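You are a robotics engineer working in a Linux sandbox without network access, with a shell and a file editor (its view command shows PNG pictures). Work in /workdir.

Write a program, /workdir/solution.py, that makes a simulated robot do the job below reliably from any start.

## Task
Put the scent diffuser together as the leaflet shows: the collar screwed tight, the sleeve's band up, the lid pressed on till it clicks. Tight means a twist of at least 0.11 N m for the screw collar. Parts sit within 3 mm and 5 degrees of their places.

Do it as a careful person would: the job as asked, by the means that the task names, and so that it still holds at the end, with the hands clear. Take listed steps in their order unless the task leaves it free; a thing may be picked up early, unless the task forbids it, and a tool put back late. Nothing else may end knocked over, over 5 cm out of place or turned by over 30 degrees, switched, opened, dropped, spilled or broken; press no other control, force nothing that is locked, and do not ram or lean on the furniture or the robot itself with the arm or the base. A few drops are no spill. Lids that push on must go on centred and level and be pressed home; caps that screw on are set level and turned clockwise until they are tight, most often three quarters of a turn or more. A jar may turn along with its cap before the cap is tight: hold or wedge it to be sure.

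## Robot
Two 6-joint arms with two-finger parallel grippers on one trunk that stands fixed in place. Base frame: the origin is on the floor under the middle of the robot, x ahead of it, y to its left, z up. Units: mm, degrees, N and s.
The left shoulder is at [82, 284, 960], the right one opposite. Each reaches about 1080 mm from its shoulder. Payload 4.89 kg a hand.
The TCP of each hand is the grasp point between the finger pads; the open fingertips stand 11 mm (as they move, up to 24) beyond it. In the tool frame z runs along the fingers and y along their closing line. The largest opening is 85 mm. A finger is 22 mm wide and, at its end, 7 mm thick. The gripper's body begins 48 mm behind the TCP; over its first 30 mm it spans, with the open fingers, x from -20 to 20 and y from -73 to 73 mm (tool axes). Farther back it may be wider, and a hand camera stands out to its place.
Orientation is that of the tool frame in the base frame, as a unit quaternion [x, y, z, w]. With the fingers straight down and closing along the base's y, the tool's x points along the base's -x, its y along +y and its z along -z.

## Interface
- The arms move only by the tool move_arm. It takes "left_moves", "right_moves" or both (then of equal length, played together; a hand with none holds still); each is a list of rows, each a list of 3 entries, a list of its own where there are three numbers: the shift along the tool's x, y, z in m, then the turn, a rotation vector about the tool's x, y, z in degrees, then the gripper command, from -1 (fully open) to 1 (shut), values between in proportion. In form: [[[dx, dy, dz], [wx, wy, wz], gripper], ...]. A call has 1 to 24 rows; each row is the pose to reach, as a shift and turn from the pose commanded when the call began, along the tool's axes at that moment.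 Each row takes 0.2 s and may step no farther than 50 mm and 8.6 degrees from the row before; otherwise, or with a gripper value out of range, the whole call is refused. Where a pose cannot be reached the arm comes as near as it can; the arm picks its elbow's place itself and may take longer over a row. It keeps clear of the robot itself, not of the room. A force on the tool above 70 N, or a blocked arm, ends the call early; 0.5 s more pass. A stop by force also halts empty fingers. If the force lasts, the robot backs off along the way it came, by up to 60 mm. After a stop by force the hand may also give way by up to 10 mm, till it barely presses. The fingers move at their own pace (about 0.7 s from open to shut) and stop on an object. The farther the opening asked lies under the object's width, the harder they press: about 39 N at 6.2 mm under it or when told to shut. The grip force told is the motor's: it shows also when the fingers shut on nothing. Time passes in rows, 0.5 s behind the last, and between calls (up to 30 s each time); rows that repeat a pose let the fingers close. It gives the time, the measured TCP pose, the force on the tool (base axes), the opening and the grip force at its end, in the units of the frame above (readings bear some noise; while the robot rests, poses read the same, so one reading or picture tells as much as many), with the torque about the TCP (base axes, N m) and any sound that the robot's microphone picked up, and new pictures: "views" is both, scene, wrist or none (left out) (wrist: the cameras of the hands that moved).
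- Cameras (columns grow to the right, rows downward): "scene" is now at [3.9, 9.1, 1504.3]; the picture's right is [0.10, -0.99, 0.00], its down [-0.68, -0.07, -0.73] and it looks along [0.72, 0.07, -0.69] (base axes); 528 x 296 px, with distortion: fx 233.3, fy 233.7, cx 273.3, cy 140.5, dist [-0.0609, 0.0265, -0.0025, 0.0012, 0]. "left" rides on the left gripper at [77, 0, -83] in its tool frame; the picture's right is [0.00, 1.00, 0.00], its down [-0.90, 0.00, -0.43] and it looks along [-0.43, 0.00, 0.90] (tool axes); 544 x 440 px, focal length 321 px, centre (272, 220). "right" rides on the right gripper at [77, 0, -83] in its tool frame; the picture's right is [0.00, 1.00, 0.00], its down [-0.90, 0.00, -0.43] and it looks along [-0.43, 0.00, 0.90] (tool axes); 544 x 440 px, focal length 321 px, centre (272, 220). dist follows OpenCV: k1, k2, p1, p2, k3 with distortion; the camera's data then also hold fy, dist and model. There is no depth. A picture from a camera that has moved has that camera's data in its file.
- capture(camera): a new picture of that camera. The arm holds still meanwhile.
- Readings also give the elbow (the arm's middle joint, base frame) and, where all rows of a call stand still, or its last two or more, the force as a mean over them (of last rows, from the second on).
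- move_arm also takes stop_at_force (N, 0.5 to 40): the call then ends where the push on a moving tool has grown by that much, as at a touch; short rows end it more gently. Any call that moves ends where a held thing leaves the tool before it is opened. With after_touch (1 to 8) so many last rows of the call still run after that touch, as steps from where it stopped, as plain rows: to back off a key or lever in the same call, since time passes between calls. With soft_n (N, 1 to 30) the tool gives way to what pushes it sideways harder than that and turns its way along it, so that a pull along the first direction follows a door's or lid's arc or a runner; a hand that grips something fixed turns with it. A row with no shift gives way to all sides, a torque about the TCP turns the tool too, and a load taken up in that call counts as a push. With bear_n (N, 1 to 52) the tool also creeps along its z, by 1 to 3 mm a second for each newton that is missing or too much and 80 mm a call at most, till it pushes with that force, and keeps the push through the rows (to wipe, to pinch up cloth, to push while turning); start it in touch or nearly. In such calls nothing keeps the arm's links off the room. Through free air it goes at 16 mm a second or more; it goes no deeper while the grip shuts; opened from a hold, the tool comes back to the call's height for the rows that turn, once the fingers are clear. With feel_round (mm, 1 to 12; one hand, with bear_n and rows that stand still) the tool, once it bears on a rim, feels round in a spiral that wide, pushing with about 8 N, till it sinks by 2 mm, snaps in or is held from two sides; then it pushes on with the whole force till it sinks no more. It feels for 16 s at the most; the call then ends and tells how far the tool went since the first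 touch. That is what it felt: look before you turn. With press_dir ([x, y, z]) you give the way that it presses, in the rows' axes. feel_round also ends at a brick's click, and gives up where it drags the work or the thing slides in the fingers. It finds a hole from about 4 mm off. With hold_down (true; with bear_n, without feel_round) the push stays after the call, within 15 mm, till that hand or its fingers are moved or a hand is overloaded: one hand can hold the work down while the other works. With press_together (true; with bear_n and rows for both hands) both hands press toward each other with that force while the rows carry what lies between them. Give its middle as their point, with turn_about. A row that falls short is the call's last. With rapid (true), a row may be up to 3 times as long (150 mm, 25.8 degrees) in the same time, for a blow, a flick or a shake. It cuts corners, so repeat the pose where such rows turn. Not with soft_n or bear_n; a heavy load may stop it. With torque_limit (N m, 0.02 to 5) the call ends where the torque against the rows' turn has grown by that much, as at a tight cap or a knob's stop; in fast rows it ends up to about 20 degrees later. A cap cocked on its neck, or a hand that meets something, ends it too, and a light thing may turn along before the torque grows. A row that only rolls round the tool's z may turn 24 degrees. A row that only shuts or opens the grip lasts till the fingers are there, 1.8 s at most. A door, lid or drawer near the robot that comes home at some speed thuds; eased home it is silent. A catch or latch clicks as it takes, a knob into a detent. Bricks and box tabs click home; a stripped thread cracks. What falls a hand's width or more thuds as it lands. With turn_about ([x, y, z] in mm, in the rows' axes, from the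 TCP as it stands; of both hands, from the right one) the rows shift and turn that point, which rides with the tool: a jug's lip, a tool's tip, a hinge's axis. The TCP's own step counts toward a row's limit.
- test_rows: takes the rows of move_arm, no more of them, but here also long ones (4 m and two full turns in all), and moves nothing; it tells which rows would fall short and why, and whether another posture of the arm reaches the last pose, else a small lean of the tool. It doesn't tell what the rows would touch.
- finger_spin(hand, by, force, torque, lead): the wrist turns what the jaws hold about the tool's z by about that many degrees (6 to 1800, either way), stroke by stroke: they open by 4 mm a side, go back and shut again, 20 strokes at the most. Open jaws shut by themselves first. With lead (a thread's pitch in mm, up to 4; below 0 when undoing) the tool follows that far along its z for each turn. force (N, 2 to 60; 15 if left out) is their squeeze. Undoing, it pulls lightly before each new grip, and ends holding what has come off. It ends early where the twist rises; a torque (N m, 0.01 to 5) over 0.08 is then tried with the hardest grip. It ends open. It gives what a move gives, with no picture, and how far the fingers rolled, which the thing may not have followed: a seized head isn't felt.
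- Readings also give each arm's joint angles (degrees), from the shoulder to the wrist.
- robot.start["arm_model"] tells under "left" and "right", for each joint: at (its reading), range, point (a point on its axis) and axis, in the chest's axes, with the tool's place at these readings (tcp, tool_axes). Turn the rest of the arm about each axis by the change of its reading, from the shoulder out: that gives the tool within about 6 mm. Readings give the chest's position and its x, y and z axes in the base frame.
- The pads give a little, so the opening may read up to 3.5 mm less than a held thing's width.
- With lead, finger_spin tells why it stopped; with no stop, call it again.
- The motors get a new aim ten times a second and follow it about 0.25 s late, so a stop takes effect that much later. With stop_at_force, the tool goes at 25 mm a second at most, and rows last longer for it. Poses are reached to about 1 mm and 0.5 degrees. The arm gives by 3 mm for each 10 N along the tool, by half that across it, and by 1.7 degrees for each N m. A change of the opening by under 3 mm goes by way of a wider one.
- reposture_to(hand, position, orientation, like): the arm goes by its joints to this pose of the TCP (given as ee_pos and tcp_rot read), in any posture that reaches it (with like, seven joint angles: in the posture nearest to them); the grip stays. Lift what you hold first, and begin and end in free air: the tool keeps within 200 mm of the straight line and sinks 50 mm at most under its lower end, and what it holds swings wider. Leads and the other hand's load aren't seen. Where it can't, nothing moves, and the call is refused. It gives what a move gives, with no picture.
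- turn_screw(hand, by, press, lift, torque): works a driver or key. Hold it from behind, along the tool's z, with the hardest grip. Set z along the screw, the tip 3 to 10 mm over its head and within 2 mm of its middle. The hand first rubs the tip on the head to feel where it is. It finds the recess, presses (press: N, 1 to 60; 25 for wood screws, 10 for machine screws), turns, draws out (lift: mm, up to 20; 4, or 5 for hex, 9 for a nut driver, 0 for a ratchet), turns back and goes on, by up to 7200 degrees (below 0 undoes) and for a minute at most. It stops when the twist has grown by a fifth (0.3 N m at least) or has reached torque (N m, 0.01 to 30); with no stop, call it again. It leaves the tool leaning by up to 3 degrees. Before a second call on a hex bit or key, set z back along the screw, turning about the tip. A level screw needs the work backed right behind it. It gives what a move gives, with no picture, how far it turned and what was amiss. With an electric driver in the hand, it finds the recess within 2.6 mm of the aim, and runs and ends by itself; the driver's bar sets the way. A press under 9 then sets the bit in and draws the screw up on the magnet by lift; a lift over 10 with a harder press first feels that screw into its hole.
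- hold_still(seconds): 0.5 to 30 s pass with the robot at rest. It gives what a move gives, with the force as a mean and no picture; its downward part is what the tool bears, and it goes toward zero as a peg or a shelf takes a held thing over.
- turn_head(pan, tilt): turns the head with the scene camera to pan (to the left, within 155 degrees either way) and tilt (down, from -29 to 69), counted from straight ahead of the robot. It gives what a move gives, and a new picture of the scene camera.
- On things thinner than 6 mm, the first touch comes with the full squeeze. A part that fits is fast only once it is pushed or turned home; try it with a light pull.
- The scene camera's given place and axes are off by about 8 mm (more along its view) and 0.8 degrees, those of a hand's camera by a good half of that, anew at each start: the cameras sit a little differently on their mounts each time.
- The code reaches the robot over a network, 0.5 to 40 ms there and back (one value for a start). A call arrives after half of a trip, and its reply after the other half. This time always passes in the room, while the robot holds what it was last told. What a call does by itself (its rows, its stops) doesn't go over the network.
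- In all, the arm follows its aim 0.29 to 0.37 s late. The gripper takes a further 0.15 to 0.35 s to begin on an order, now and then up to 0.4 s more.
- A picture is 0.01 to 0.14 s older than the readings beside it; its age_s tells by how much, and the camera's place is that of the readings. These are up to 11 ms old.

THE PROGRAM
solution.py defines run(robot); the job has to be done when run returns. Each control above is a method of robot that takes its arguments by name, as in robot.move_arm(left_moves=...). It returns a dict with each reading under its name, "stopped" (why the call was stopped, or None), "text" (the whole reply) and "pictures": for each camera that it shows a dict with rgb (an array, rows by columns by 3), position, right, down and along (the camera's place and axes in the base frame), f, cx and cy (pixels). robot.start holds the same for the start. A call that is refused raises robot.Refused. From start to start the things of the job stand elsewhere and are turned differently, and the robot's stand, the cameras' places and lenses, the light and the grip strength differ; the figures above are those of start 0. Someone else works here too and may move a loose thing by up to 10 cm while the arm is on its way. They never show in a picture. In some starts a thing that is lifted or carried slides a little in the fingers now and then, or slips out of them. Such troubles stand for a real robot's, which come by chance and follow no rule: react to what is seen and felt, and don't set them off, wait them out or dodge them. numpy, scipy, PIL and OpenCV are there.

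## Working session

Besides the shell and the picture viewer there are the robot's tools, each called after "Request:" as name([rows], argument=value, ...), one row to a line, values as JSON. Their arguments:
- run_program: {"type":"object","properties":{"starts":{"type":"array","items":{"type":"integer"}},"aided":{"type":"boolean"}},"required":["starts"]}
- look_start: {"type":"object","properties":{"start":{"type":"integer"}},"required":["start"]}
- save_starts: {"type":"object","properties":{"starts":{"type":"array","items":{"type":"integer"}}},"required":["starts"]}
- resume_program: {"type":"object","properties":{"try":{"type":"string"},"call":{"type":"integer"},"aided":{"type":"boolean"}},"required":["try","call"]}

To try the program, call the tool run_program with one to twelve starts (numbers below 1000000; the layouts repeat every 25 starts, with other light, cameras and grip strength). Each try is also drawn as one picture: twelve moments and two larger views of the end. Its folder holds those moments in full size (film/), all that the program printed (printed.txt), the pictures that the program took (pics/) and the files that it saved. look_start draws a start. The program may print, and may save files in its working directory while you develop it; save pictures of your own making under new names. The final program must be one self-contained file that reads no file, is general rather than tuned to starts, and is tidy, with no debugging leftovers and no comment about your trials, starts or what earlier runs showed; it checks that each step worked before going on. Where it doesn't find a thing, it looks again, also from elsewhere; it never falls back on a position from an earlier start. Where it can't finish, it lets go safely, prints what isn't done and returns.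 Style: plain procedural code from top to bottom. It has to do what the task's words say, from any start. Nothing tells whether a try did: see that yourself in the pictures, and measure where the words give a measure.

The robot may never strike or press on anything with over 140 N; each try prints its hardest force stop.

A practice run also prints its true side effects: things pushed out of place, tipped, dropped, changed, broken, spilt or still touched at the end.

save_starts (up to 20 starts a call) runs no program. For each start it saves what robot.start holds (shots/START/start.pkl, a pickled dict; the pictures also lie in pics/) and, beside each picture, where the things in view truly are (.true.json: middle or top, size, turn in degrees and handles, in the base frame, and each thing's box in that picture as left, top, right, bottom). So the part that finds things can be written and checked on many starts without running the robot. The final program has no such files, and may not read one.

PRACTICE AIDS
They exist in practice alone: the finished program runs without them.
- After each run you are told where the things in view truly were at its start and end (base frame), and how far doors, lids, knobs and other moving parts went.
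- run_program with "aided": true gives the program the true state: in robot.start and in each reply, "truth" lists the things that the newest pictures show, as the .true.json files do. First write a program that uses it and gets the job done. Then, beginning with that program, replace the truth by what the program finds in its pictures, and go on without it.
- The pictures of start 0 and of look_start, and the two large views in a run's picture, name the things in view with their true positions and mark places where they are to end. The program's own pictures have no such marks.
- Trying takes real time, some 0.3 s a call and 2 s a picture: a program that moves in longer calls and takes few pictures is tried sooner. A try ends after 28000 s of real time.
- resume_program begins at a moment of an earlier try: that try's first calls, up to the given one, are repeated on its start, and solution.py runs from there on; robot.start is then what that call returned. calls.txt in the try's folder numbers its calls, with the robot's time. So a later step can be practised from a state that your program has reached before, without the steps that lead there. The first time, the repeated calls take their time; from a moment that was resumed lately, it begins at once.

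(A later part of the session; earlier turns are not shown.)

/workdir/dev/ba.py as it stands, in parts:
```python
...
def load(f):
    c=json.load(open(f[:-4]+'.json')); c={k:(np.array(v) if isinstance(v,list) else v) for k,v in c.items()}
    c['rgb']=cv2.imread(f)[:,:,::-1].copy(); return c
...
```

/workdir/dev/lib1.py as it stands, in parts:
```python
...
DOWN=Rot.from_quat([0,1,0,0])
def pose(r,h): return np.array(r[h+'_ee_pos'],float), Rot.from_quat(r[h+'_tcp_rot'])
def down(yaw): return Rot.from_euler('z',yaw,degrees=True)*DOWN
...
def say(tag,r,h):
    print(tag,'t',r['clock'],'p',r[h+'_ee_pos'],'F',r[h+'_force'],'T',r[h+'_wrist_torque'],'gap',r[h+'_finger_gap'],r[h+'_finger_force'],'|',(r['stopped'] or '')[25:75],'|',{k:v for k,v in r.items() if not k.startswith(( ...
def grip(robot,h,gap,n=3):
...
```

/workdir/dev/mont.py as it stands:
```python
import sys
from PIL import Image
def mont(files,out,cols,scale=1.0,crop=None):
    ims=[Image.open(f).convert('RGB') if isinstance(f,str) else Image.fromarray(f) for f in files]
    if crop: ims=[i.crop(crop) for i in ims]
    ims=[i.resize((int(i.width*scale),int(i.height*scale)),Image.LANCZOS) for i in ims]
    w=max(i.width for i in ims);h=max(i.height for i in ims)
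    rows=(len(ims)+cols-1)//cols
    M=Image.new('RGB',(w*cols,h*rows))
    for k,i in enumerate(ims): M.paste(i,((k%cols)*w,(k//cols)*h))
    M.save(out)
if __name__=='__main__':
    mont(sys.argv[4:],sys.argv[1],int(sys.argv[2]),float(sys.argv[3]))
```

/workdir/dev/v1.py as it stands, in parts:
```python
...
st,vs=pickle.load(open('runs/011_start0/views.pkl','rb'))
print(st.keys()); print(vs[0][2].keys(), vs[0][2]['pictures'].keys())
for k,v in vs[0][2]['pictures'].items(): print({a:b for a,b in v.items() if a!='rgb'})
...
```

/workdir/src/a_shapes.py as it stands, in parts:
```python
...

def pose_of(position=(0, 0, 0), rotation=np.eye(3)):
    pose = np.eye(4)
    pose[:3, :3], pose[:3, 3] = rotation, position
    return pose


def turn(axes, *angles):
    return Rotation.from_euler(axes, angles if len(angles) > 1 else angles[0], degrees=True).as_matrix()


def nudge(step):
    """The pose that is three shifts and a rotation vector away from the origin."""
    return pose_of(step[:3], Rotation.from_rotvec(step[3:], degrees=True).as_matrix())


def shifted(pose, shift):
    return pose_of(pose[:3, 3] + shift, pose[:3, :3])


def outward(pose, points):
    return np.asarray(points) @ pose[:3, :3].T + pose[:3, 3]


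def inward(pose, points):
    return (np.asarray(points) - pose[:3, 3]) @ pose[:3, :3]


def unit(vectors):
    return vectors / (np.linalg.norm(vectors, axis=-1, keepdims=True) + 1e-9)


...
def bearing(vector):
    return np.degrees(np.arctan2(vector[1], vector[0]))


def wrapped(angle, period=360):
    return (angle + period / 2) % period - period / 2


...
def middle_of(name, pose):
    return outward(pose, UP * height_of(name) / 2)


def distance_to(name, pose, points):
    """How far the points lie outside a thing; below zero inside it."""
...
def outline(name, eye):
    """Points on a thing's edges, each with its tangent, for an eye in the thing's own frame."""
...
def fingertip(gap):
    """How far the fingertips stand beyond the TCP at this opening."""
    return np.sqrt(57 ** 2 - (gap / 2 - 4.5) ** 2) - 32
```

View /workdir/dev/m.png

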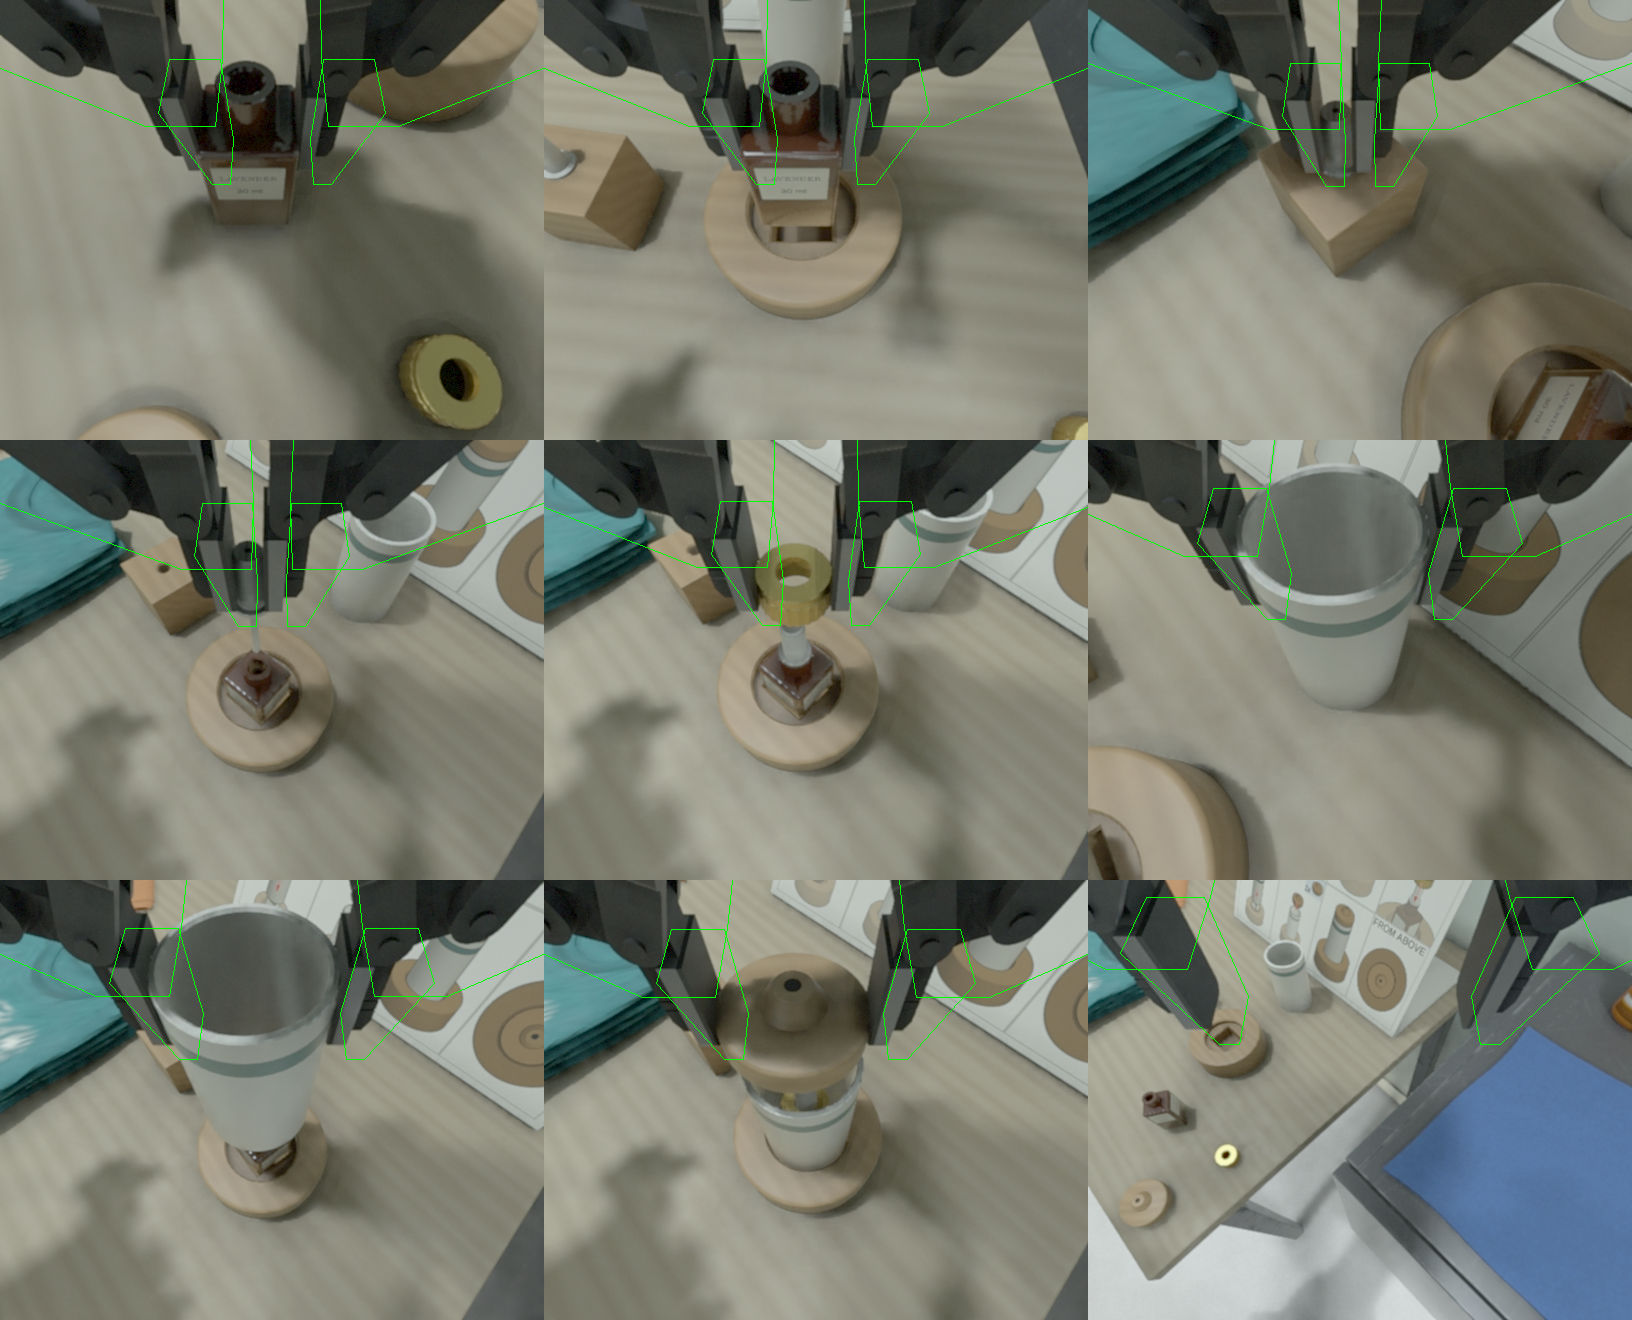

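```bash
cd /workdir; cat > src/b_vision.py <<'E'


# ---------------------------------------------------------------- pictures

def make_view(reply, hand):
    """A hand camera's picture with all that is needed to measure in it."""
    picture = reply['pictures'][hand]
    u, _, v = np.linalg.svd(np.array([picture['right'], picture['down'], picture['along']]).T)
    rgb = picture['rgb'].astype(np.float32)
    tone = cv2.GaussianBlur(np.log(rgb + 12), (0, 0), 0.6)
    dx, dy = (cv2.Sobel(tone, cv2.CV_32F, a, 1 - a, scale=1 / 8) for a in (1, 0))
    slopes = np.dstack([(dx * dx).mean(2), 2 * (dx * dy).mean(2), (dy * dy).mean(2)])
    return SimpleNamespace(hand=hand, given=pose_of(picture['position'], u @ v), f=picture['f'],
                           centre=np.array([picture['cx'], picture['cy']]), rgb=picture['rgb'], tone=tone,
                           slopes=cv2.GaussianBlur(slopes, (0, 0), 0.8), tool=tool_pose(reply, hand),
                           gap=reply[hand + '_finger_gap'])


def tool_pose(reply, hand):
    return pose_of(reply[hand + '_ee_pos'], Rotation.from_quat(reply[hand + '_tcp_rot']).as_matrix())


def camera_of(job, view):
    return view.given @ job.mount[view.hand]


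def project(job, view, points):
    seen = inward(camera_of(job, view), points)
    return seen[..., :2] / np.maximum(seen[..., 2:], 1) * view.f + view.centre


def rays(view, camera, pixels):
    return unit(np.c_[(pixels - view.centre) / view.f, np.ones(len(pixels))] @ camera[:3, :3].T)


def sample(image, pixels):
    """The image's values between its pixels; zero outside it."""
    where = [pixels[..., 1], pixels[..., 0]]
    if image.ndim == 2:
        return map_coordinates(image, where, order=1)
    return np.stack([map_coordinates(image[:, :, k], where, order=1) for k in range(image.shape[2])], -1)


def clear_of_fingers(job, view):
    """One where the picture shows the room and zero where it shows the gripper."""
    half, tip = view.gap / 2, fingertip(view.gap)
    pad = [(11, half, tip), (11, half + 7, tip), (11, half, tip - 38), (11, half + 14, tip - 38)]
    link = [(12, half, tip - 38), (12, half + 14, tip - 25), (16, 8, -85), (16, 73, -85), (16, half + 33, -48)]
    mask = np.ones(view.rgb.shape[:2], np.float32)
    for piece, side in product((pad, link), (1, -1)):
        corners = np.vstack([np.multiply(piece, (1, side, 1)), np.multiply(piece, (-1, side, 1))])
        pixels = project(job, view, outward(view.tool, corners))
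        cv2.fillConvexPoly(mask, cv2.convexHull(pixels.astype(np.int32)), 0)
    return cv2.erode(mask, np.ones((5, 5)), borderValue=0)


def feature_pairs(views):
    """Spots that two pictures have in common, for every pair of pictures."""
    sift = cv2.SIFT_create(contrastThreshold=0.015, enable_precise_upscale=True)
    spots = [sift.detectAndCompute(cv2.cvtColor(view.rgb, cv2.COLOR_RGB2GRAY), None) for view in views]
    pairs = []
    for (a, (keys_a, marks_a)), (b, (keys_b, marks_b)) in combinations(zip(views, spots), 2):
        if min(len(keys_a), len(keys_b)) < 5 or np.linalg.norm((a.given - b.given)[:3, 3]) < 30:
            continue
        both = np.array([keys_a[best.queryIdx].pt + keys_b[best.trainIdx].pt
                         for best, second in cv2.BFMatcher().knnMatch(marks_a, marks_b, k=2)
                         if best.distance < 0.65 * second.distance and keys_a[best.queryIdx].size < 8]).reshape(-1, 4)
        both = both[np.linalg.norm(both[:, :2] - both[:, 2:], axis=1) > 4]
        both = both[abs(ray_miss(np.eye(4), a, b, both)) < 12]
        if len(both) >= 5:
            pairs.append((a, b, both))
    return pairs


def ray_miss(mount, a, b, both):
    """By how many pixels the two rays to each common spot miss each other."""
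    first, second = a.given @ mount, b.given @ mount
    baseline = unit((second - first)[:3, 3])
    ray_a, ray_b = rays(a, first, both[:, :2]), rays(b, second, both[:, 2:])
    across_a, across_b = np.cross(baseline, ray_a), np.cross(baseline, ray_b)
    return a.f * (across_a * ray_b).sum(1) / np.sqrt((across_a ** 2 + across_b ** 2).sum(1))


def calibrate(job, hand, views):
    """Finds how the camera really sits on its mount; gives the heights of the spots that it used."""
    pairs = feature_pairs([view for view in views if view.hand == hand])
    spread = np.array([5, 5, 5, 0.6, 0.6, 0.6])

    def misses(step):
        return np.concatenate([ray_miss(nudge(step), *pair) / 0.4 for pair in pairs] + [step / spread])

    fit = least_squares(misses, np.zeros(6), loss='soft_l1', x_scale=spread)
    fit = least_squares(misses, fit.x, loss='cauchy', x_scale=spread)
    job.mount[hand] = nudge(fit.x)
    job.mount_weight[hand] = fit.jac.T @ fit.jac / 4 + np.diag(spread ** -2.0)


# ---------------------------------------------------------------- fitting shapes to edges

def visible_edges(job, view, name, pose, others):
    """The edge points of a thing that this view shows, and the edges' normals in the picture."""
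    eye = camera_of(job, view)[:3, 3]
    edges = outline(name, inward(pose, eye))
    points, tangents = outward(pose, edges[:, :3]), edges[:, 3:] @ pose[:3, :3].T
    pixels = project(job, view, points)
    along = project(job, view, points + tangents) - pixels
    shown = sample(clear_of_fingers(job, view), pixels) > 0.99
    sight = points[:, None] + unit(eye - points)[:, None] * np.arange(1.5, 130, 2)[:, None]
    for other, where in {**others, name: pose}.items():
        if np.linalg.norm((where - pose)[:3, 3]) < 200:
            shown[shown] = distance_to(other, where, sight[shown]).min(1, initial=1) > -0.2
    return points[shown], unit(along[shown, ::-1] * [-1, 1])


def edge_strength(job, view, points, normals):
    """From zero to one: how clear an edge the picture has at these points, across these normals."""
    slopes = sample(view.slopes, project(job, view, points))
    nx, ny = normals.T
    across = slopes[..., 0] * nx * nx + slopes[..., 1] * nx * ny + slopes[..., 2] * ny * ny
    contrast = np.maximum(2 * across - slopes[..., 0] - slopes[..., 2], 0)
    return contrast / (contrast + 0.03 ** 2)


def edge_offsets(job, view, points, normals, reach):
    """How far along its normal the picture's edge lies from each point, and how much that counts."""
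    steps = np.arange(-reach - 1, reach + 1.01, 0.5)
    profile = sample(view.tone, project(job, view, points)[:, None] + normals[:, None] * steps[:, None])
    slope = np.sqrt(((profile[:, 2:] - profile[:, :-2]) ** 2).mean(2))
    before, here, after = slope[:, :-2], slope[:, 1:-1], slope[:, 2:]
    peaks = here * (here > before) * (here >= after) * np.exp(-(steps[2:-2] / reach) ** 2)
    best = np.arange(len(points)), peaks.argmax(1)
    between = 0.25 * (before - after)[best] / np.minimum((before + after - 2 * here)[best], -1e-6)
    weight = (peaks[best] > 0) * here[best] ** 2 / (here[best] ** 2 + 0.06 ** 2)
    return steps[2:-2][best[1]] + np.clip(between, -0.5, 0.5), weight


def edge_equations(job, view, name, pose, others, pivot, reach):
    """Weighted linear equations for a nudge of the thing about the pivot and of the camera on its mount."""
    points, normals = visible_edges(job, view, name, pose, others)
    offsets, weight = edge_offsets(job, view, points, normals, reach)
    camera = camera_of(job, view)
    seen = inward(camera, points)
    pull = view.f / seen[:, 2:] * np.c_[normals, -(normals * seen[:, :2]).sum(1) / seen[:, 2]]
    pull_there = pull @ camera[:3, :3].T @ pivot[:3, :3]
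    rows = np.c_[pull_there, np.radians(np.cross(inward(pivot, points), pull_there)),
                 -pull, -np.radians(np.cross(seen, pull)), offsets]
    return rows * np.sqrt(weight / (1 + (3 * offsets / reach) ** 2))[:, None]


def refine(job, views, name, pose, others, freedom, axes=np.eye(3)):
    """Draws a pose onto the pictures' edges; freedom tells how far it may shift and turn about the axes."""
    total, stiffness = np.zeros(6), np.diag(np.maximum(freedom, 1e-3) ** -2.0)
    for reach in (3, 2.5, 2, 1.5, 1.5):
        pivot = pose_of(middle_of(name, pose), axes)
        rows = np.vstack([edge_equations(job, view, name, pose, others, pivot, reach) for view in views])
        step = np.linalg.solve(rows[:, :6].T @ rows[:, :6] + stiffness, rows[:, :6].T @ rows[:, 12] - stiffness @ total)
        total += step
        pose = pivot @ nudge(step) @ np.linalg.inv(pivot) @ pose
    return pose


def best_nudge(job, views, name, pose, others, choices, axes=np.eye(3)):
    """Tries all combinations of the choices for the six ways to move and gives the pose that fits best."""
    steps = np.array(list(product(*choices)), float)
    turns = Rotation.from_rotvec(steps[:, 3:], degrees=True).as_matrix()
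    pivot = pose_of(middle_of(name, pose), axes)
    score = np.zeros(len(steps))
    for view in views:
        points, normals = visible_edges(job, view, name, pose, others)
        moved = inward(pivot, points) @ turns.transpose(0, 2, 1) + steps[:, None, :3]
        score += edge_strength(job, view, outward(pivot, moved), normals).sum(1)
    return pivot @ nudge(steps[score.argmax()]) @ np.linalg.inv(pivot) @ pose


def support(job, views, name, pose, others):
    """The share of a thing's edges that the pictures bear out."""
    found = np.concatenate([edge_strength(job, view, *visible_edges(job, view, name, pose, others)) for view in views])
    return found.sum() / (len(found) + 10)
E
cat > dev/common.py <<'E'
import sys,pickle,glob,time;sys.path.insert(0,'/workdir/dev')
for f in sorted(glob.glob('/workdir/src/[a-y]_*.py')): exec(compile(open(f).read(),f,'exec'))
from mont import mont
from PIL import Image
np.set_printoptions(precision=2,suppress=True,linewidth=170)
TN={'diffuser base':'base','square flask':'flask','mist nozzle':'nozzle','drying block':'block','screw collar':'collar','diffuser sleeve':'sleeve','diffuser lid':'lid'}
def truth_of(r,T=None):
    T={} if T is None else T
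    for t in r.get('truth',[]):
        if t['name'] in TN: T[TN[t['name']]]=pose_of([*t['centre'][:2],t['foot_top_z'][0]],turn('z',t['yaw']))
    return T
def survey(S):
    st,vs=pickle.load(open(f'/workdir/runs/011_start{S}/views.pkl','rb'));T=truth_of(st);V=[]
    for h,r,c in vs: truth_of(c,T);V.append(make_view({**r,'pictures':c['pictures']},h))
    job=SimpleNamespace(mount={h:np.eye(4) for h in SIDE},mount_weight={})
    return job,V,T
def vec(P): return np.r_[P[:3,3],Rotation.from_matrix(P[:3,:3]).as_rotvec(degrees=True)]
def overlay(job,view,things,name=None,Z=4,half=50,mask=False):
    im=(255*(view.rgb/255)**.65).astype(np.uint8)
    if mask: im=(im*(.6+.4*clear_of_fingers(job,view)[...,None])).astype(np.uint8)
    im=Image.fromarray(im)
    if name: o=(project(job,view,middle_of(name,things[name]))-half).astype(int);im=im.crop((*o,*(o+2*half)))
    else: o=np.zeros(2)
    im=np.array(im.resize((int(im.width*Z),int(im.height*Z)),Image.BICUBIC))
    for n in ([name] if name else things):
        P,N=visible_edges(job,view,n,things[n],things)
        for u in project(job,view,P):
            q=((u-o+.5)*Z-.5).round().astype(int)
            if 0<=q[0]<im.shape[1]-1 and 0<=q[1]<im.shape[0]-1: im[q[1]:q[1]+1+(Z>2),q[0]:q[0]+1+(Z>2)]=(0,255,0)
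    return im[::-1,::-1].copy()
E
cat > dev/d2.py <<'E'
exec(open('dev/common.py').read())
for S in (0,14,18,23):
    job,V,T=survey(S);t0=time.time()
    for h in SIDE: calibrate(job,h,V);print(S,h,vec(job.mount[h]))
    print(time.time()-t0);t0=time.time();E={}
    for n in T:
        out=[]
        for vs in (V,V[:5],V[5:]):
            P=refine(job,vs,n,T[n],T,[5,5,5,0,0,10]);out.append(np.r_[(P-T[n])[:3,3],wrapped(bearing(P[:,0])-bearing(T[n][:,0]))])
            E.setdefault(n,P)
        print('  %-7s'%n,*out,'%.2f %.2f'%(support(job,V,n,E[n],T),support(job,V,n,shifted(E[n],[6,6,0]),T)))
    print(time.time()-t0)
    if S==0: mont([overlay(job,V[k],E,n,Z=Z,half=160//Z) for n,Z in(('base',3),('flask',5),('nozzle',4),('collar',8),('sleeve',3),('lid',5)) for k in (1,2,7)][:15]+[],'dev/m.png',5)
E
python3 dev/d2.py
```

```text
0 left [-0.41  1.85  5.    0.27  0.38  0.56]
0 right [-3.93  1.26 -7.26 -0.08  0.37  1.04]
0.7889115810394287
  base    [ 0.8   0.61 -0.93 -0.83] [ 0.76  0.24 -2.15 -0.44] [ 1.42  0.24  1.59 -0.31] 0.81 0.47
  flask   [ 1.21  0.2  -2.01 -0.36] [ 1.18  0.1  -2.19 -1.02] [0.97 0.08 1.   0.08] 0.81 0.45
  sleeve  [ 1.   -0.12 -0.48 -0.04] [ 0.65 -0.02 -1.26 -0.  ] [ 1.59 -0.25  1.22  0.04] 0.85 0.44
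  collar  [0.91 1.03 0.27 0.02] [ 1.2   0.9  -0.94  0.01] [ 1.04  0.79  3.25 -0.01] 0.90 0.58
  lid     [ 0.98  0.01 -1.74 -0.04] [ 1.04 -0.66 -2.84  0.02] [1.2  0.18 0.76 0.02] 0.75 0.37
  nozzle  [ 1.25  0.68 -0.   -0.  ] [ 1.55  0.65 -0.97  0.  ] [ 0.54 -0.17  3.1  -0.  ] 0.73 0.39
  block   [1.18 0.64 0.68 0.09] [ 1.59  0.51 -1.51  0.09] [ 1.53  0.56  2.86 -0.29] 0.78 0.45
3.455998182296753
14 left [ 3.52 -1.86 10.1   0.3   0.37 -0.51]
14 right [-0.72 -2.72  8.69 -0.22 -0.45  0.06]
0.7336065769195557
  base    [-1.54  0.75 -0.27  0.26] [-1.34  0.28 -0.62  0.18] [-0.21  1.63 -2.23  0.34] 0.84 0.41
  flask   [-0.12  0.52 -0.94 -0.58] [ 0.06  0.31 -1.48 -0.55] [ 0.17  1.17 -0.98 -0.17] 0.80 0.41
  sleeve  [-2.06  0.78  0.62  0.04] [-0.91 -0.05 -0.35 -0.  ] [-1.29  1.17 -0.2   0.01] 0.81 0.41
  collar  [-0.93  1.07  0.64  0.05] [-1.24  0.83  0.23 -0.  ] [ 0.12  2.14 -0.89 -0.  ] 0.94 0.50
  lid     [-1.02  1.16  0.35  0.02] [-1.01  0.48 -0.17  0.03] [-0.4   1.42 -1.42  0.01] 0.72 0.36
  nozzle  [-1.25  0.95  0.75  0.01] [-0.85  0.74  0.44 -0.  ] [-0.54  1.8  -0.32  0.01] 0.87 0.22
  block   [-0.58  0.94 -0.32  0.13] [-0.32  0.67 -0.68 -0.16] [ 0.44  2.02 -1.73  0.23] 0.74 0.29
3.2784900665283203
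18 left [-1.51  8.61  7.55  0.08 -0.1  -0.78]
18 right [ 1.34 -2.5   2.17  0.12  0.14 -0.18]
0.6748049259185791
  base    [ 0.53 -0.11 -1.06  0.15] [0.14 0.35 0.01 0.78] [ 0.88 -0.05 -2.11 -0.65] 0.84 0.45
  flask   [ 0.41 -0.06 -0.76 -0.33] [-0.04  0.18  0.31 -0.41] [ 0.87  0.16 -1.8  -0.6 ] 0.84 0.43
  nozzle  [ 0.69 -0.27 -0.88 -0.  ] [-0.73  0.54  0.7  -0.  ] [ 0.54 -0.48 -1.57 -0.  ] 0.85 0.24
  sleeve  [ 1.03  0.32  0.44 -0.01] [ 0.9   0.2   0.75 -0.04] [ 1.5   0.49 -1.11 -0.03] 0.92 0.46
  collar  [ 1.01  0.41 -0.13  0.  ] [ 0.64  0.84  0.63 -0.  ] [ 1.55  0.26 -1.04 -0.  ] 0.89 0.45
  lid     [ 0.98  0.61 -1.5  -0.05] [ 0.25  0.62 -0.25 -0.01] [ 1.67  0.66 -1.99  0.02] 0.70 0.36
  block   [ 1.63 -0.62 -1.54  0.12] [ 0.58  0.05 -0.28  0.12] [ 2.08 -0.95 -2.13 -0.13] 0.67 0.26
3.0942938327789307
23 left [ 1.69  2.08  2.47 -0.2  -0.01  0.02]
23 right [ 2.99 -7.96  2.17 -0.11 -0.71  0.21]
0.6215181350708008
  base    [ 1.06 -0.56 -1.46  0.84] [ 1.08 -0.06 -0.1   0.42] [ 0.42 -0.69 -1.69  0.47] 0.89 0.49
  flask   [ 1.39  0.1  -0.88 -0.37] [ 2.42  0.06 -1.25  3.61] [ 1.68  0.11 -2.09 -1.91] 0.86 0.42
  sleeve  [ 1.46  0.5  -1.08  0.01] [ 1.44  0.99  0.05 -0.07] [ 1.13  0.35 -1.71 -0.05] 0.87 0.46
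  collar  [ 1.46  0.52 -1.45  0.02] [1.43 0.69 0.35 0.01] [ 0.8   0.17 -1.49  0.02] 0.91 0.53
  lid     [ 0.66 -0.39 -1.81  0.1 ] [ 0.73 -0.06  0.41  0.03] [ 0.4  -0.13 -2.59  0.02] 0.82 0.37
  nozzle  [ 1.42  0.42 -1.23  0.01] [ 1.96  0.56 -0.31  0.  ] [-0.34 -0.67 -0.41 -0.  ] 0.82 0.25
  block   [ 1.3   0.29 -1.29  0.27] [ 1.67  0.37 -0.27  0.63] [ 1.16  0.19 -1.93  0.11] 0.83 0.46
3.297691583633423
```

View /workdir/dev/m.png

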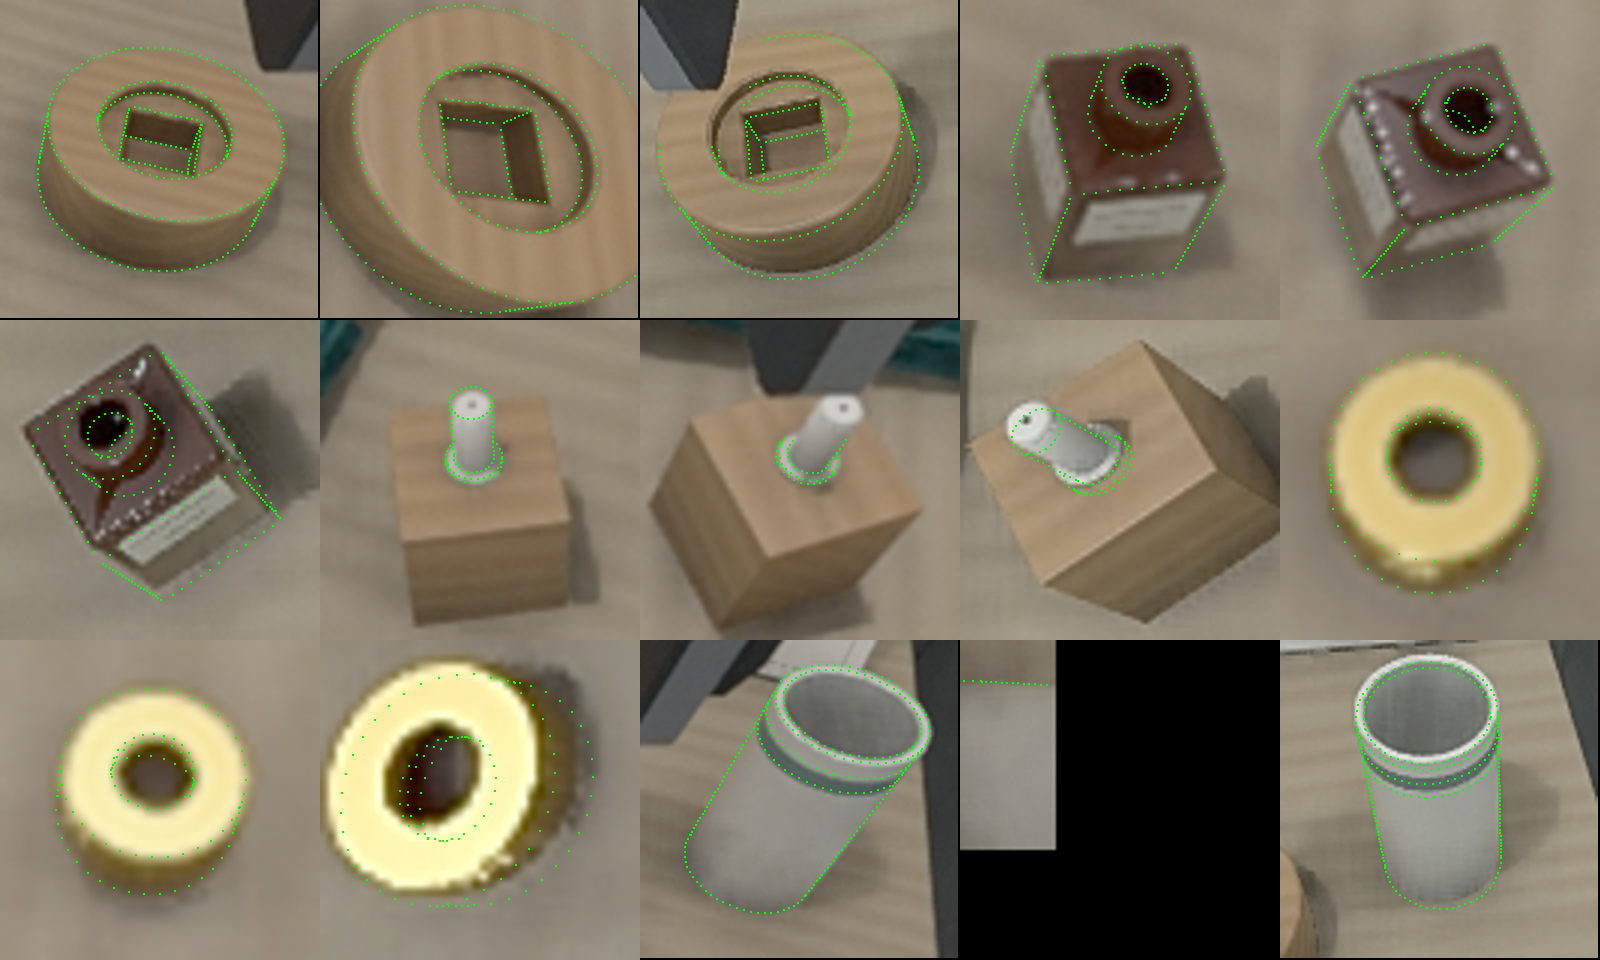

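```bash
cd /workdir; cat >> src/b_vision.py <<'E'


def calibrate_on_parts(job, views, things):
    """Fits the cameras' mounts and the places of the standing things to the pictures, all together."""
    names, hands = list(things), list(SIDE)
    size = 6 * (len(names) + len(hands))
    drift = np.zeros(size)
    prior = np.diag(np.r_[np.tile([0.01, 0.01, 0.01, 1e6, 1e6, 0.01], len(names)), np.zeros(6 * len(hands))])
    for k, hand in enumerate(hands, len(names)):
        prior[6 * k:6 * k + 6, 6 * k:6 * k + 6] = job.mount_weight[hand]
    for reach in (5, 4, 3, 2, 1.5, 1.5):
        normal, target = prior.copy(), -prior @ drift
        pivots = [pose_of(middle_of(name, things[name])) for name in names]
        for (i, name), view in product(enumerate(names), views):
            rows = edge_equations(job, view, name, things[name], things, pivots[i], reach)
            columns = np.r_[6 * i + np.arange(6), 6 * (len(names) + hands.index(view.hand)) + np.arange(6)]
            normal[np.ix_(columns, columns)] += rows[:, :12].T @ rows[:, :12]
            target[columns] += rows[:, :12].T @ rows[:, 12]
        steps = np.linalg.solve(normal, target)
        drift += steps
        for name, pivot, step in zip(names, pivots, steps.reshape(-1, 6)):
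            things[name] = pivot @ nudge(step) @ np.linalg.inv(pivot) @ things[name]
        for hand, step in zip(hands, steps.reshape(-1, 6)[len(names):]):
            job.mount[hand] = job.mount[hand] @ nudge(step)
E
cat > dev/d2.py <<'E'
exec(open('dev/common.py').read())
for S in (0,14,18,23):
  job,V,T=survey(S)
  for w in (1,1e-3):
    t0=time.time()
    for h in SIDE: calibrate(job,h,V);job.mount_weight[h]*=w
    E=dict(T);calibrate_on_parts(job,V,E)
    print(S,w,*[vec(job.mount[h]) for h in SIDE],round(time.time()-t0))
    print('   ',*['%s %s'%(n[:2],(E[n]-T[n])[:3,3].round(1)) for n in sorted(T)])
    out=[]
    for v in V:
        rows=np.vstack([edge_equations(job,v,n,E[n],E,E[n],1.5) for n in E])
        out.append(np.linalg.lstsq(rows[:,9:12],rows[:,12],rcond=None)[0])
    print('    per-view rot rms',np.sqrt((np.array(out)**2).mean(0)).round(3)*100)
  if S==0: mont([overlay(job,V[k],E,n,Z=Z,half=160//Z) for n,Z in(('base',3),('flask',5),('nozzle',4),('collar',8),('lid',5)) for k in (1,6,7)],'dev/m.png',5)
E
python3 dev/d2.py
```

```text
0 1 [0.02 3.5  4.16 0.47 0.37 0.55] [-3.8  -1.06 -4.4  -0.06  0.28  0.91] 2
    ba [ 1.3  0.2 -2.6] bl [ 2.2  0.9 -2. ] co [ 1.6  1.2 -1.6] fl [ 1.6  0.3 -2.1] li [ 1.4 -0.6 -3.2] no [ 2.3  0.9 -1.7] sl [ 1.6 -0.9 -2. ]
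    per-view rot rms [0.7 1.4 2.9]
0 0.001 [-0.12  3.74  4.09  0.5   0.39  0.55] [-3.63 -1.05 -4.38 -0.05  0.26  0.9 ] 2
    ba [ 1.3  0.2 -2.7] bl [ 2.2  0.9 -2.1] co [ 1.7  1.2 -1.6] fl [ 1.6  0.3 -2.1] li [ 1.4 -0.6 -3.1] no [ 2.3  0.9 -1.7] sl [ 1.7 -0.9 -2. ]
    per-view rot rms [0.7 1.5 2.9]
14 1 [ 3.99  0.53  9.15  0.59  0.38 -0.56] [-3.63  0.23  6.8   0.13 -0.2   0.01] 2
    ba [-0.6  0.6 -1.1] bl [ 0.1  1.4 -0.8] co [-1.1  1.2  0.6] fl [ 0.1  0.9 -0.7] li [-0.6  0.2 -0.4] no [-0.4  1.4  0.3] sl [-0.3  0.4 -0.4]
    per-view rot rms [1.3 1.4 1.4]
14 0.001 [ 4.1   0.92  9.08  0.66  0.38 -0.55] [-3.87  0.6   6.76  0.19 -0.17  0.  ] 2
    ba [-0.5  0.6 -1.3] bl [ 0.2  1.5 -1.1] co [-1.1  1.3  0.5] fl [ 0.1  0.9 -0.8] li [-0.6  0.2 -0.7] no [-0.3  1.5  0. ] sl [-0.3  0.4 -0.6]
    per-view rot rms [1.2 1.5 1.5]
18 1 [-1.22  8.13  6.65  0.06 -0.07 -0.79] [-0.65 -1.99  0.49  0.19  0.37 -0.25] 2
    ba [ 0.5 -0.2 -1.4] bl [ 2.2 -0.3 -1.7] co [ 1.6 -0.1 -0.5] fl [ 0.4  0.5 -1.1] li [ 0.5  1.2 -1.5] no [ 1.5 -0.1 -1.3] sl [ 0.8 -0.3 -0.3]
    per-view rot rms [1.6 2.1 3. ]
18 0.001 [-1.39  8.19  6.55  0.07 -0.05 -0.78] [-0.9  -2.    0.46  0.18  0.41 -0.24] 2
    ba [ 0.5 -0.2 -1.4] bl [ 2.2 -0.3 -1.7] co [ 1.6 -0.1 -0.6] fl [ 0.4  0.5 -1.1] li [ 0.5  1.3 -1.5] no [ 1.5 -0.  -1.3] sl [ 0.8 -0.3 -0.3]
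    per-view rot rms [1.6 2.2 3.2]
23 1 [ 1.81  2.19  1.6  -0.11 -0.06  0.13] [ 2.15 -6.92  0.82 -0.04 -0.64  0.36] 2
    ba [ 0.7 -0.7 -1.2] bl [ 2.2 -0.  -1.5] co [ 1.9  0.7 -1.2] fl [ 2.1 -0.5 -1.3] li [ 0.5 -0.1 -1.3] no [ 2.3  0.2 -1.3] sl [ 1.7 -0.2 -1.1]
    per-view rot rms [1.1 1.  3.1]
23 0.001 [ 1.75  2.23  1.55 -0.1  -0.05  0.13] [ 2.03 -6.93  0.8  -0.04 -0.63  0.36] 2
    ba [ 0.7 -0.7 -1.2] bl [ 2.2 -0.  -1.5] co [ 1.9  0.7 -1.2] fl [ 2.2 -0.5 -1.3] li [ 0.5 -0.1 -1.3] no [ 2.4  0.2 -1.3] sl [ 1.8 -0.3 -1.1]
    per-view rot rms [1.1 1.  3.1]
```

View /workdir/dev/m.png

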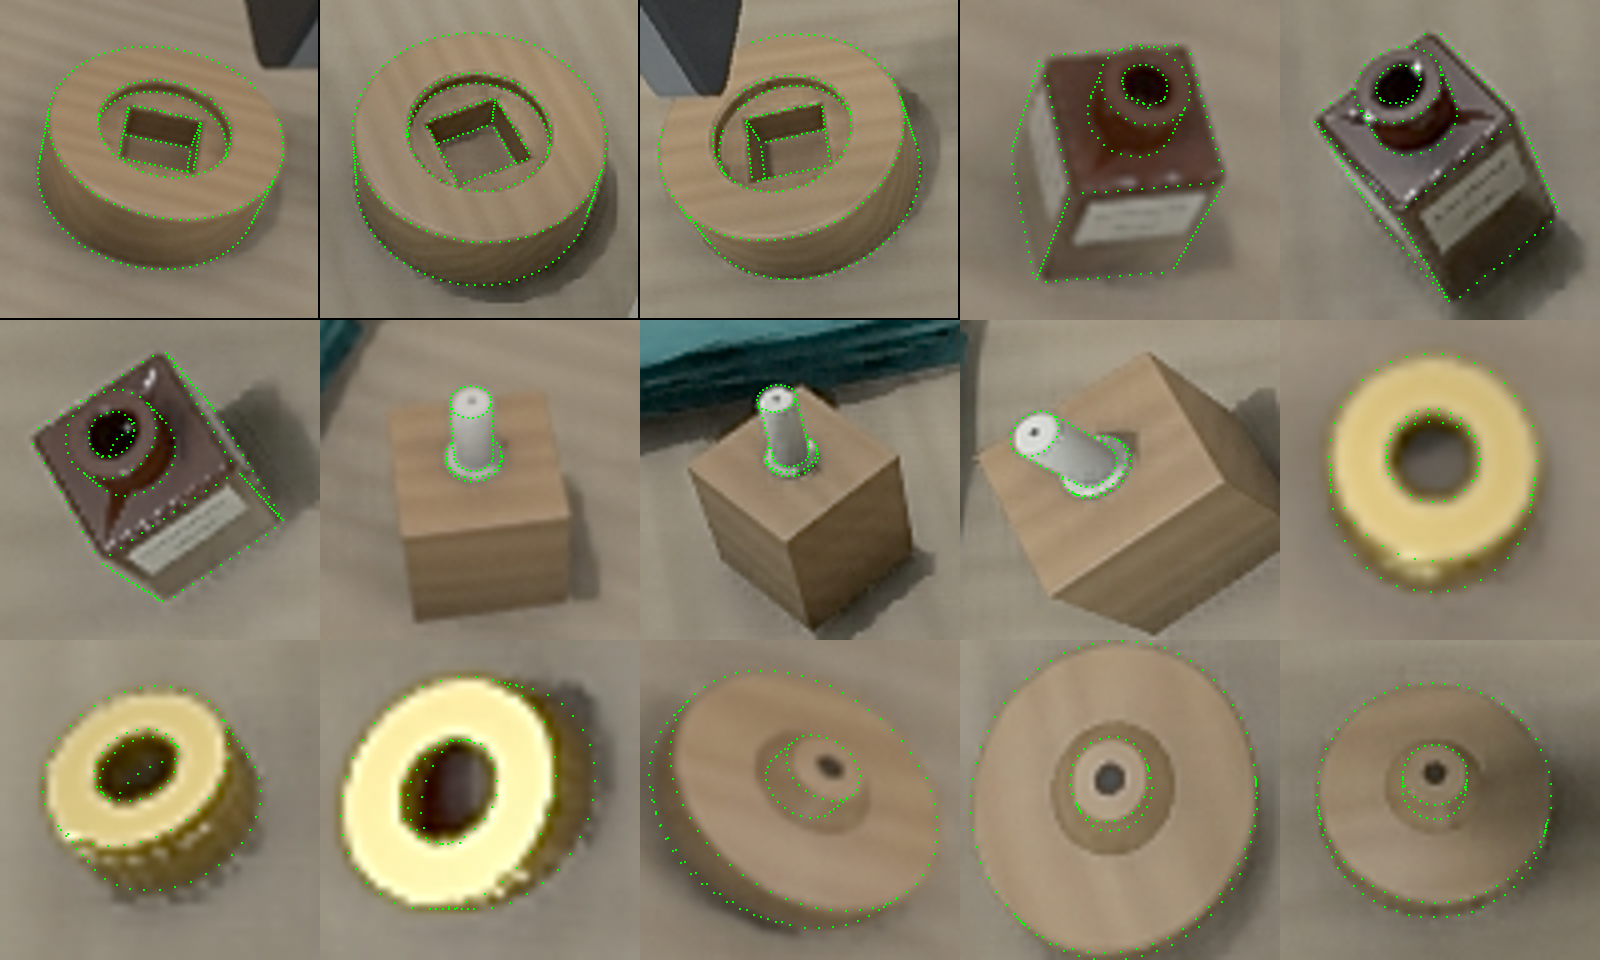

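```bash
cd /workdir; cat > dev/d3.py <<'E'
exec(open('dev/common.py').read())
import sys
mode=sys.argv[1]
def run(S,free):
    job,V,T=survey(S)
    for v in V:
        r=v.rgb.astype(np.float32)
        v.tone=cv2.GaussianBlur({'log':np.log(r+12),'raw':r/100,'lin':(r/128)**2.2*.7}[mode],(0,0),.6)
    for h in SIDE: calibrate(job,h,V);job.mount_weight[h]*=1e-3
    E=dict(T);calibrate_on_parts(job,V,E);names=sorted(E)
    for it in range(3):
        A=[];N=6*len(names)
        for v in V:
            for i,n in enumerate(names):
                P,Nn=visible_edges(job,v,n,E[n],E);rows=edge_equations(job,v,n,E[n],E,E[n],1.5)
                off,w=edge_offsets(job,v,P,Nn,1.5);w=np.sqrt(w/(1+(2*off)**2))
                u=project(job,v,P)-v.centre;nu=(u*Nn).sum(1)
                a=np.zeros((len(P),N+20+len(names)+1));a[:,6*i:6*i+6]=rows[:,:6];k=N+10*(v.hand=='right')
                a[:,k:k+6]=rows[:,6:12];a[:,k+6:k+10]=np.c_[nu/100,Nn,nu*(u**2).sum(1)/v.f**2/100]*w[:,None]
                a[:,N+20+i]=(rows[:,:3]*inward(E[n],P)).sum(1)/100
                a[:,-1]=rows[:,12];A.append(a)
        A=np.vstack(A);pr=np.r_[np.tile([.001,.001,.001,1e6,1e6,.01],len(names)),np.tile([.001]*6+[.001 if f else 1e6 for f in free[:4]],2),[.001 if free[4] else 1e6]*len(names)]
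        H=A[:,:-1].T@A[:,:-1]+np.diag(pr);x=np.linalg.solve(H,A[:,:-1].T@A[:,-1])
        break
    res=A[:,-1]-A[:,:-1]@x
    D=np.array([(E[n]@nudge(x[6*i:6*i+6])-T[n])[:3,3] for i,n in enumerate(names)])
    print(S,free,'rms %.3f'%res.std(),'mean',D.mean(0),'sd',D.std(0),'intr',x[N+6:N+10],x[N+16:N+20],x[N+20:].round(1) if free[4] else '')
for S in (0,14,18,23):
    for free in((0,0,0,0,0),(0,0,0,0,1),(1,1,1,1,1)): run(S,free)
E
python3 dev/d3.py log; python3 dev/d3.py raw
```

```text
0 (0, 0, 0, 0, 0) rms 0.270 mean [ 1.73  0.3  -2.11] sd [0.34 0.71 0.45] intr [-0.  0.  0. -0.] [-0.  0. -0. -0.] 
0 (0, 0, 0, 0, 1) rms 0.260 mean [ 1.52  0.3  -1.41] sd [0.26 0.56 0.63] intr [ 0.  0.  0. -0.] [-0.  0. -0.  0.] [-0.2 -0.6 -1.9 -1.5 -0.9 -1.1 -0.2]
0 (1, 1, 1, 1, 1) rms 0.260 mean [ 1.51  0.32 -1.34] sd [0.25 0.56 0.65] intr [ 0.14  0.28  0.26 -0.09] [-0.18  0.12 -0.52 -0.08] [-0.2 -0.6 -1.9 -1.5 -0.9 -1.1 -0.2]
14 (0, 0, 0, 0, 0) rms 0.279 mean [-0.36  0.92 -0.52] sd [0.43 0.48 0.57] intr [ 0. -0.  0. -0.] [-0. -0.  0. -0.] 
14 (0, 0, 0, 0, 1) rms 0.269 mean [-0.62  0.92  0.4 ] sd [0.32 0.29 0.64] intr [ 0. -0.  0. -0.] [ 0. -0.  0.  0.] [-0.5 -1.  -1.9 -1.6 -0.8 -1.6 -0.1]
14 (1, 1, 1, 1, 1) rms 0.268 mean [-0.61  0.93  0.45] sd [0.3  0.28 0.66] intr [ 0.44 -0.33  0.51 -0.02] [ 0.22 -0.26  0.27  0.04] [-0.5 -1.  -2.  -1.6 -0.8 -1.6 -0.1]
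18 (0, 0, 0, 0, 0) rms 0.274 mean [ 1.08  0.12 -1.08] sd [0.66 0.53 0.46] intr [-0. -0.  0.  0.] [ 0. -0. -0.  0.] 
18 (0, 0, 0, 0, 1) rms 0.270 mean [ 0.98  0.14 -0.72] sd [0.57 0.47 0.46] intr [-0. -0.  0.  0.] [ 0. -0. -0.  0.] [-0.1 -0.5 -1.5 -1.2 -0.5 -0.7 -0.1]
18 (1, 1, 1, 1, 1) rms 0.268 mean [ 0.98  0.14 -0.74] sd [0.57 0.48 0.47] intr [-0.03 -0.42  0.29  0.11] [-0.13 -0.23 -0.72  0.1 ] [-0.1 -0.5 -1.4 -1.2 -0.5 -0.8 -0.1]
23 (0, 0, 0, 0, 0) rms 0.280 mean [ 1.66 -0.1  -1.25] sd [0.69 0.43 0.1 ] intr [-0.  0.  0.  0.] [-0. -0.  0.  0.] 
23 (0, 0, 0, 0, 1) rms 0.268 mean [ 1.39 -0.17 -0.49] sd [0.51 0.37 0.45] intr [-0.  0. -0.  0.] [-0. -0. -0.  0.] [-0.1 -0.9 -1.4 -2.  -0.7 -1.5 -0.3]
23 (1, 1, 1, 1, 1) rms 0.267 mean [ 1.33 -0.15 -0.45] sd [0.49 0.38 0.49] intr [-0.35 -0.04 -0.48 -0.04] [-0.23 -0.38 -0.52 -0.06] [-0.  -0.8 -1.4 -2.1 -0.7 -1.6 -0.3]
0 (0, 0, 0, 0, 0) rms 0.256 mean [ 1.72  0.27 -2.07] sd [0.33 0.71 0.46] intr [-0.  0.  0. -0.] [-0.  0. -0. -0.] 
0 (0, 0, 0, 0, 1) rms 0.245 mean [ 1.5   0.28 -1.33] sd [0.26 0.56 0.63] intr [ 0.  0.  0. -0.] [-0.  0. -0.  0.] [-0.3 -0.6 -1.7 -1.3 -1.2 -1.4 -0.1]
0 (1, 1, 1, 1, 1) rms 0.245 mean [ 1.49  0.3  -1.23] sd [0.26 0.55 0.64] intr [ 0.14  0.41  0.18 -0.1 ] [-0.21  0.16 -0.63 -0.11] [-0.3 -0.6 -1.7 -1.3 -1.2 -1.4 -0.2]
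14 (0, 0, 0, 0, 0) rms 0.258 mean [-0.33  0.89 -0.61] sd [0.41 0.53 0.59] intr [ 0. -0.  0. -0.] [-0. -0.  0. -0.] 
14 (0, 0, 0, 0, 1) rms 0.246 mean [-0.61  0.91  0.36] sd [0.28 0.31 0.67] intr [ 0. -0.  0. -0.] [ 0. -0. -0.  0.] [-0.6 -0.9 -2.2 -1.5 -1.1 -1.8 -0.2]
14 (1, 1, 1, 1, 1) rms 0.245 mean [-0.59  0.92  0.45] sd [0.27 0.3  0.69] intr [ 0.39 -0.5   0.54  0.  ] [ 0.21 -0.16  0.06  0.06] [-0.6 -0.9 -2.3 -1.5 -1.1 -1.8 -0.2]
18 (0, 0, 0, 0, 0) rms 0.249 mean [ 1.09  0.13 -1.1 ] sd [0.63 0.54 0.38] intr [-0. -0.  0.  0.] [-0. -0. -0.  0.] 
18 (0, 0, 0, 0, 1) rms 0.245 mean [ 0.99  0.16 -0.71] sd [0.56 0.48 0.37] intr [-0. -0.  0.  0.] [ 0. -0. -0.  0.] [-0.1 -0.4 -1.4 -1.  -0.6 -1.1 -0.1]
18 (1, 1, 1, 1, 1) rms 0.244 mean [ 1.01  0.15 -0.77] sd [0.57 0.49 0.37] intr [-0.02 -0.43  0.38  0.15] [-0.21 -0.34 -0.69  0.  ] [-0.1 -0.4 -1.2 -1.  -0.7 -1.2 -0.1]
23 (0, 0, 0, 0, 0) rms 0.267 mean [ 1.67 -0.09 -1.23] sd [0.66 0.43 0.11] intr [-0.  0.  0.  0.] [-0. -0. -0.  0.] 
23 (0, 0, 0, 0, 1) rms 0.255 mean [ 1.39 -0.15 -0.44] sd [0.48 0.36 0.49] intr [-0.  0. -0.  0.] [-0. -0. -0.  0.] [-0.1 -0.7 -1.4 -1.8 -1.  -1.7 -0.2]
23 (1, 1, 1, 1, 1) rms 0.254 mean [ 1.32 -0.14 -0.36] sd [0.46 0.37 0.54] intr [-0.31 -0.03 -0.5  -0.02] [-0.2  -0.43 -0.61 -0.03] [-0.1 -0.7 -1.4 -1.9 -1.  -1.7 -0.2]
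```

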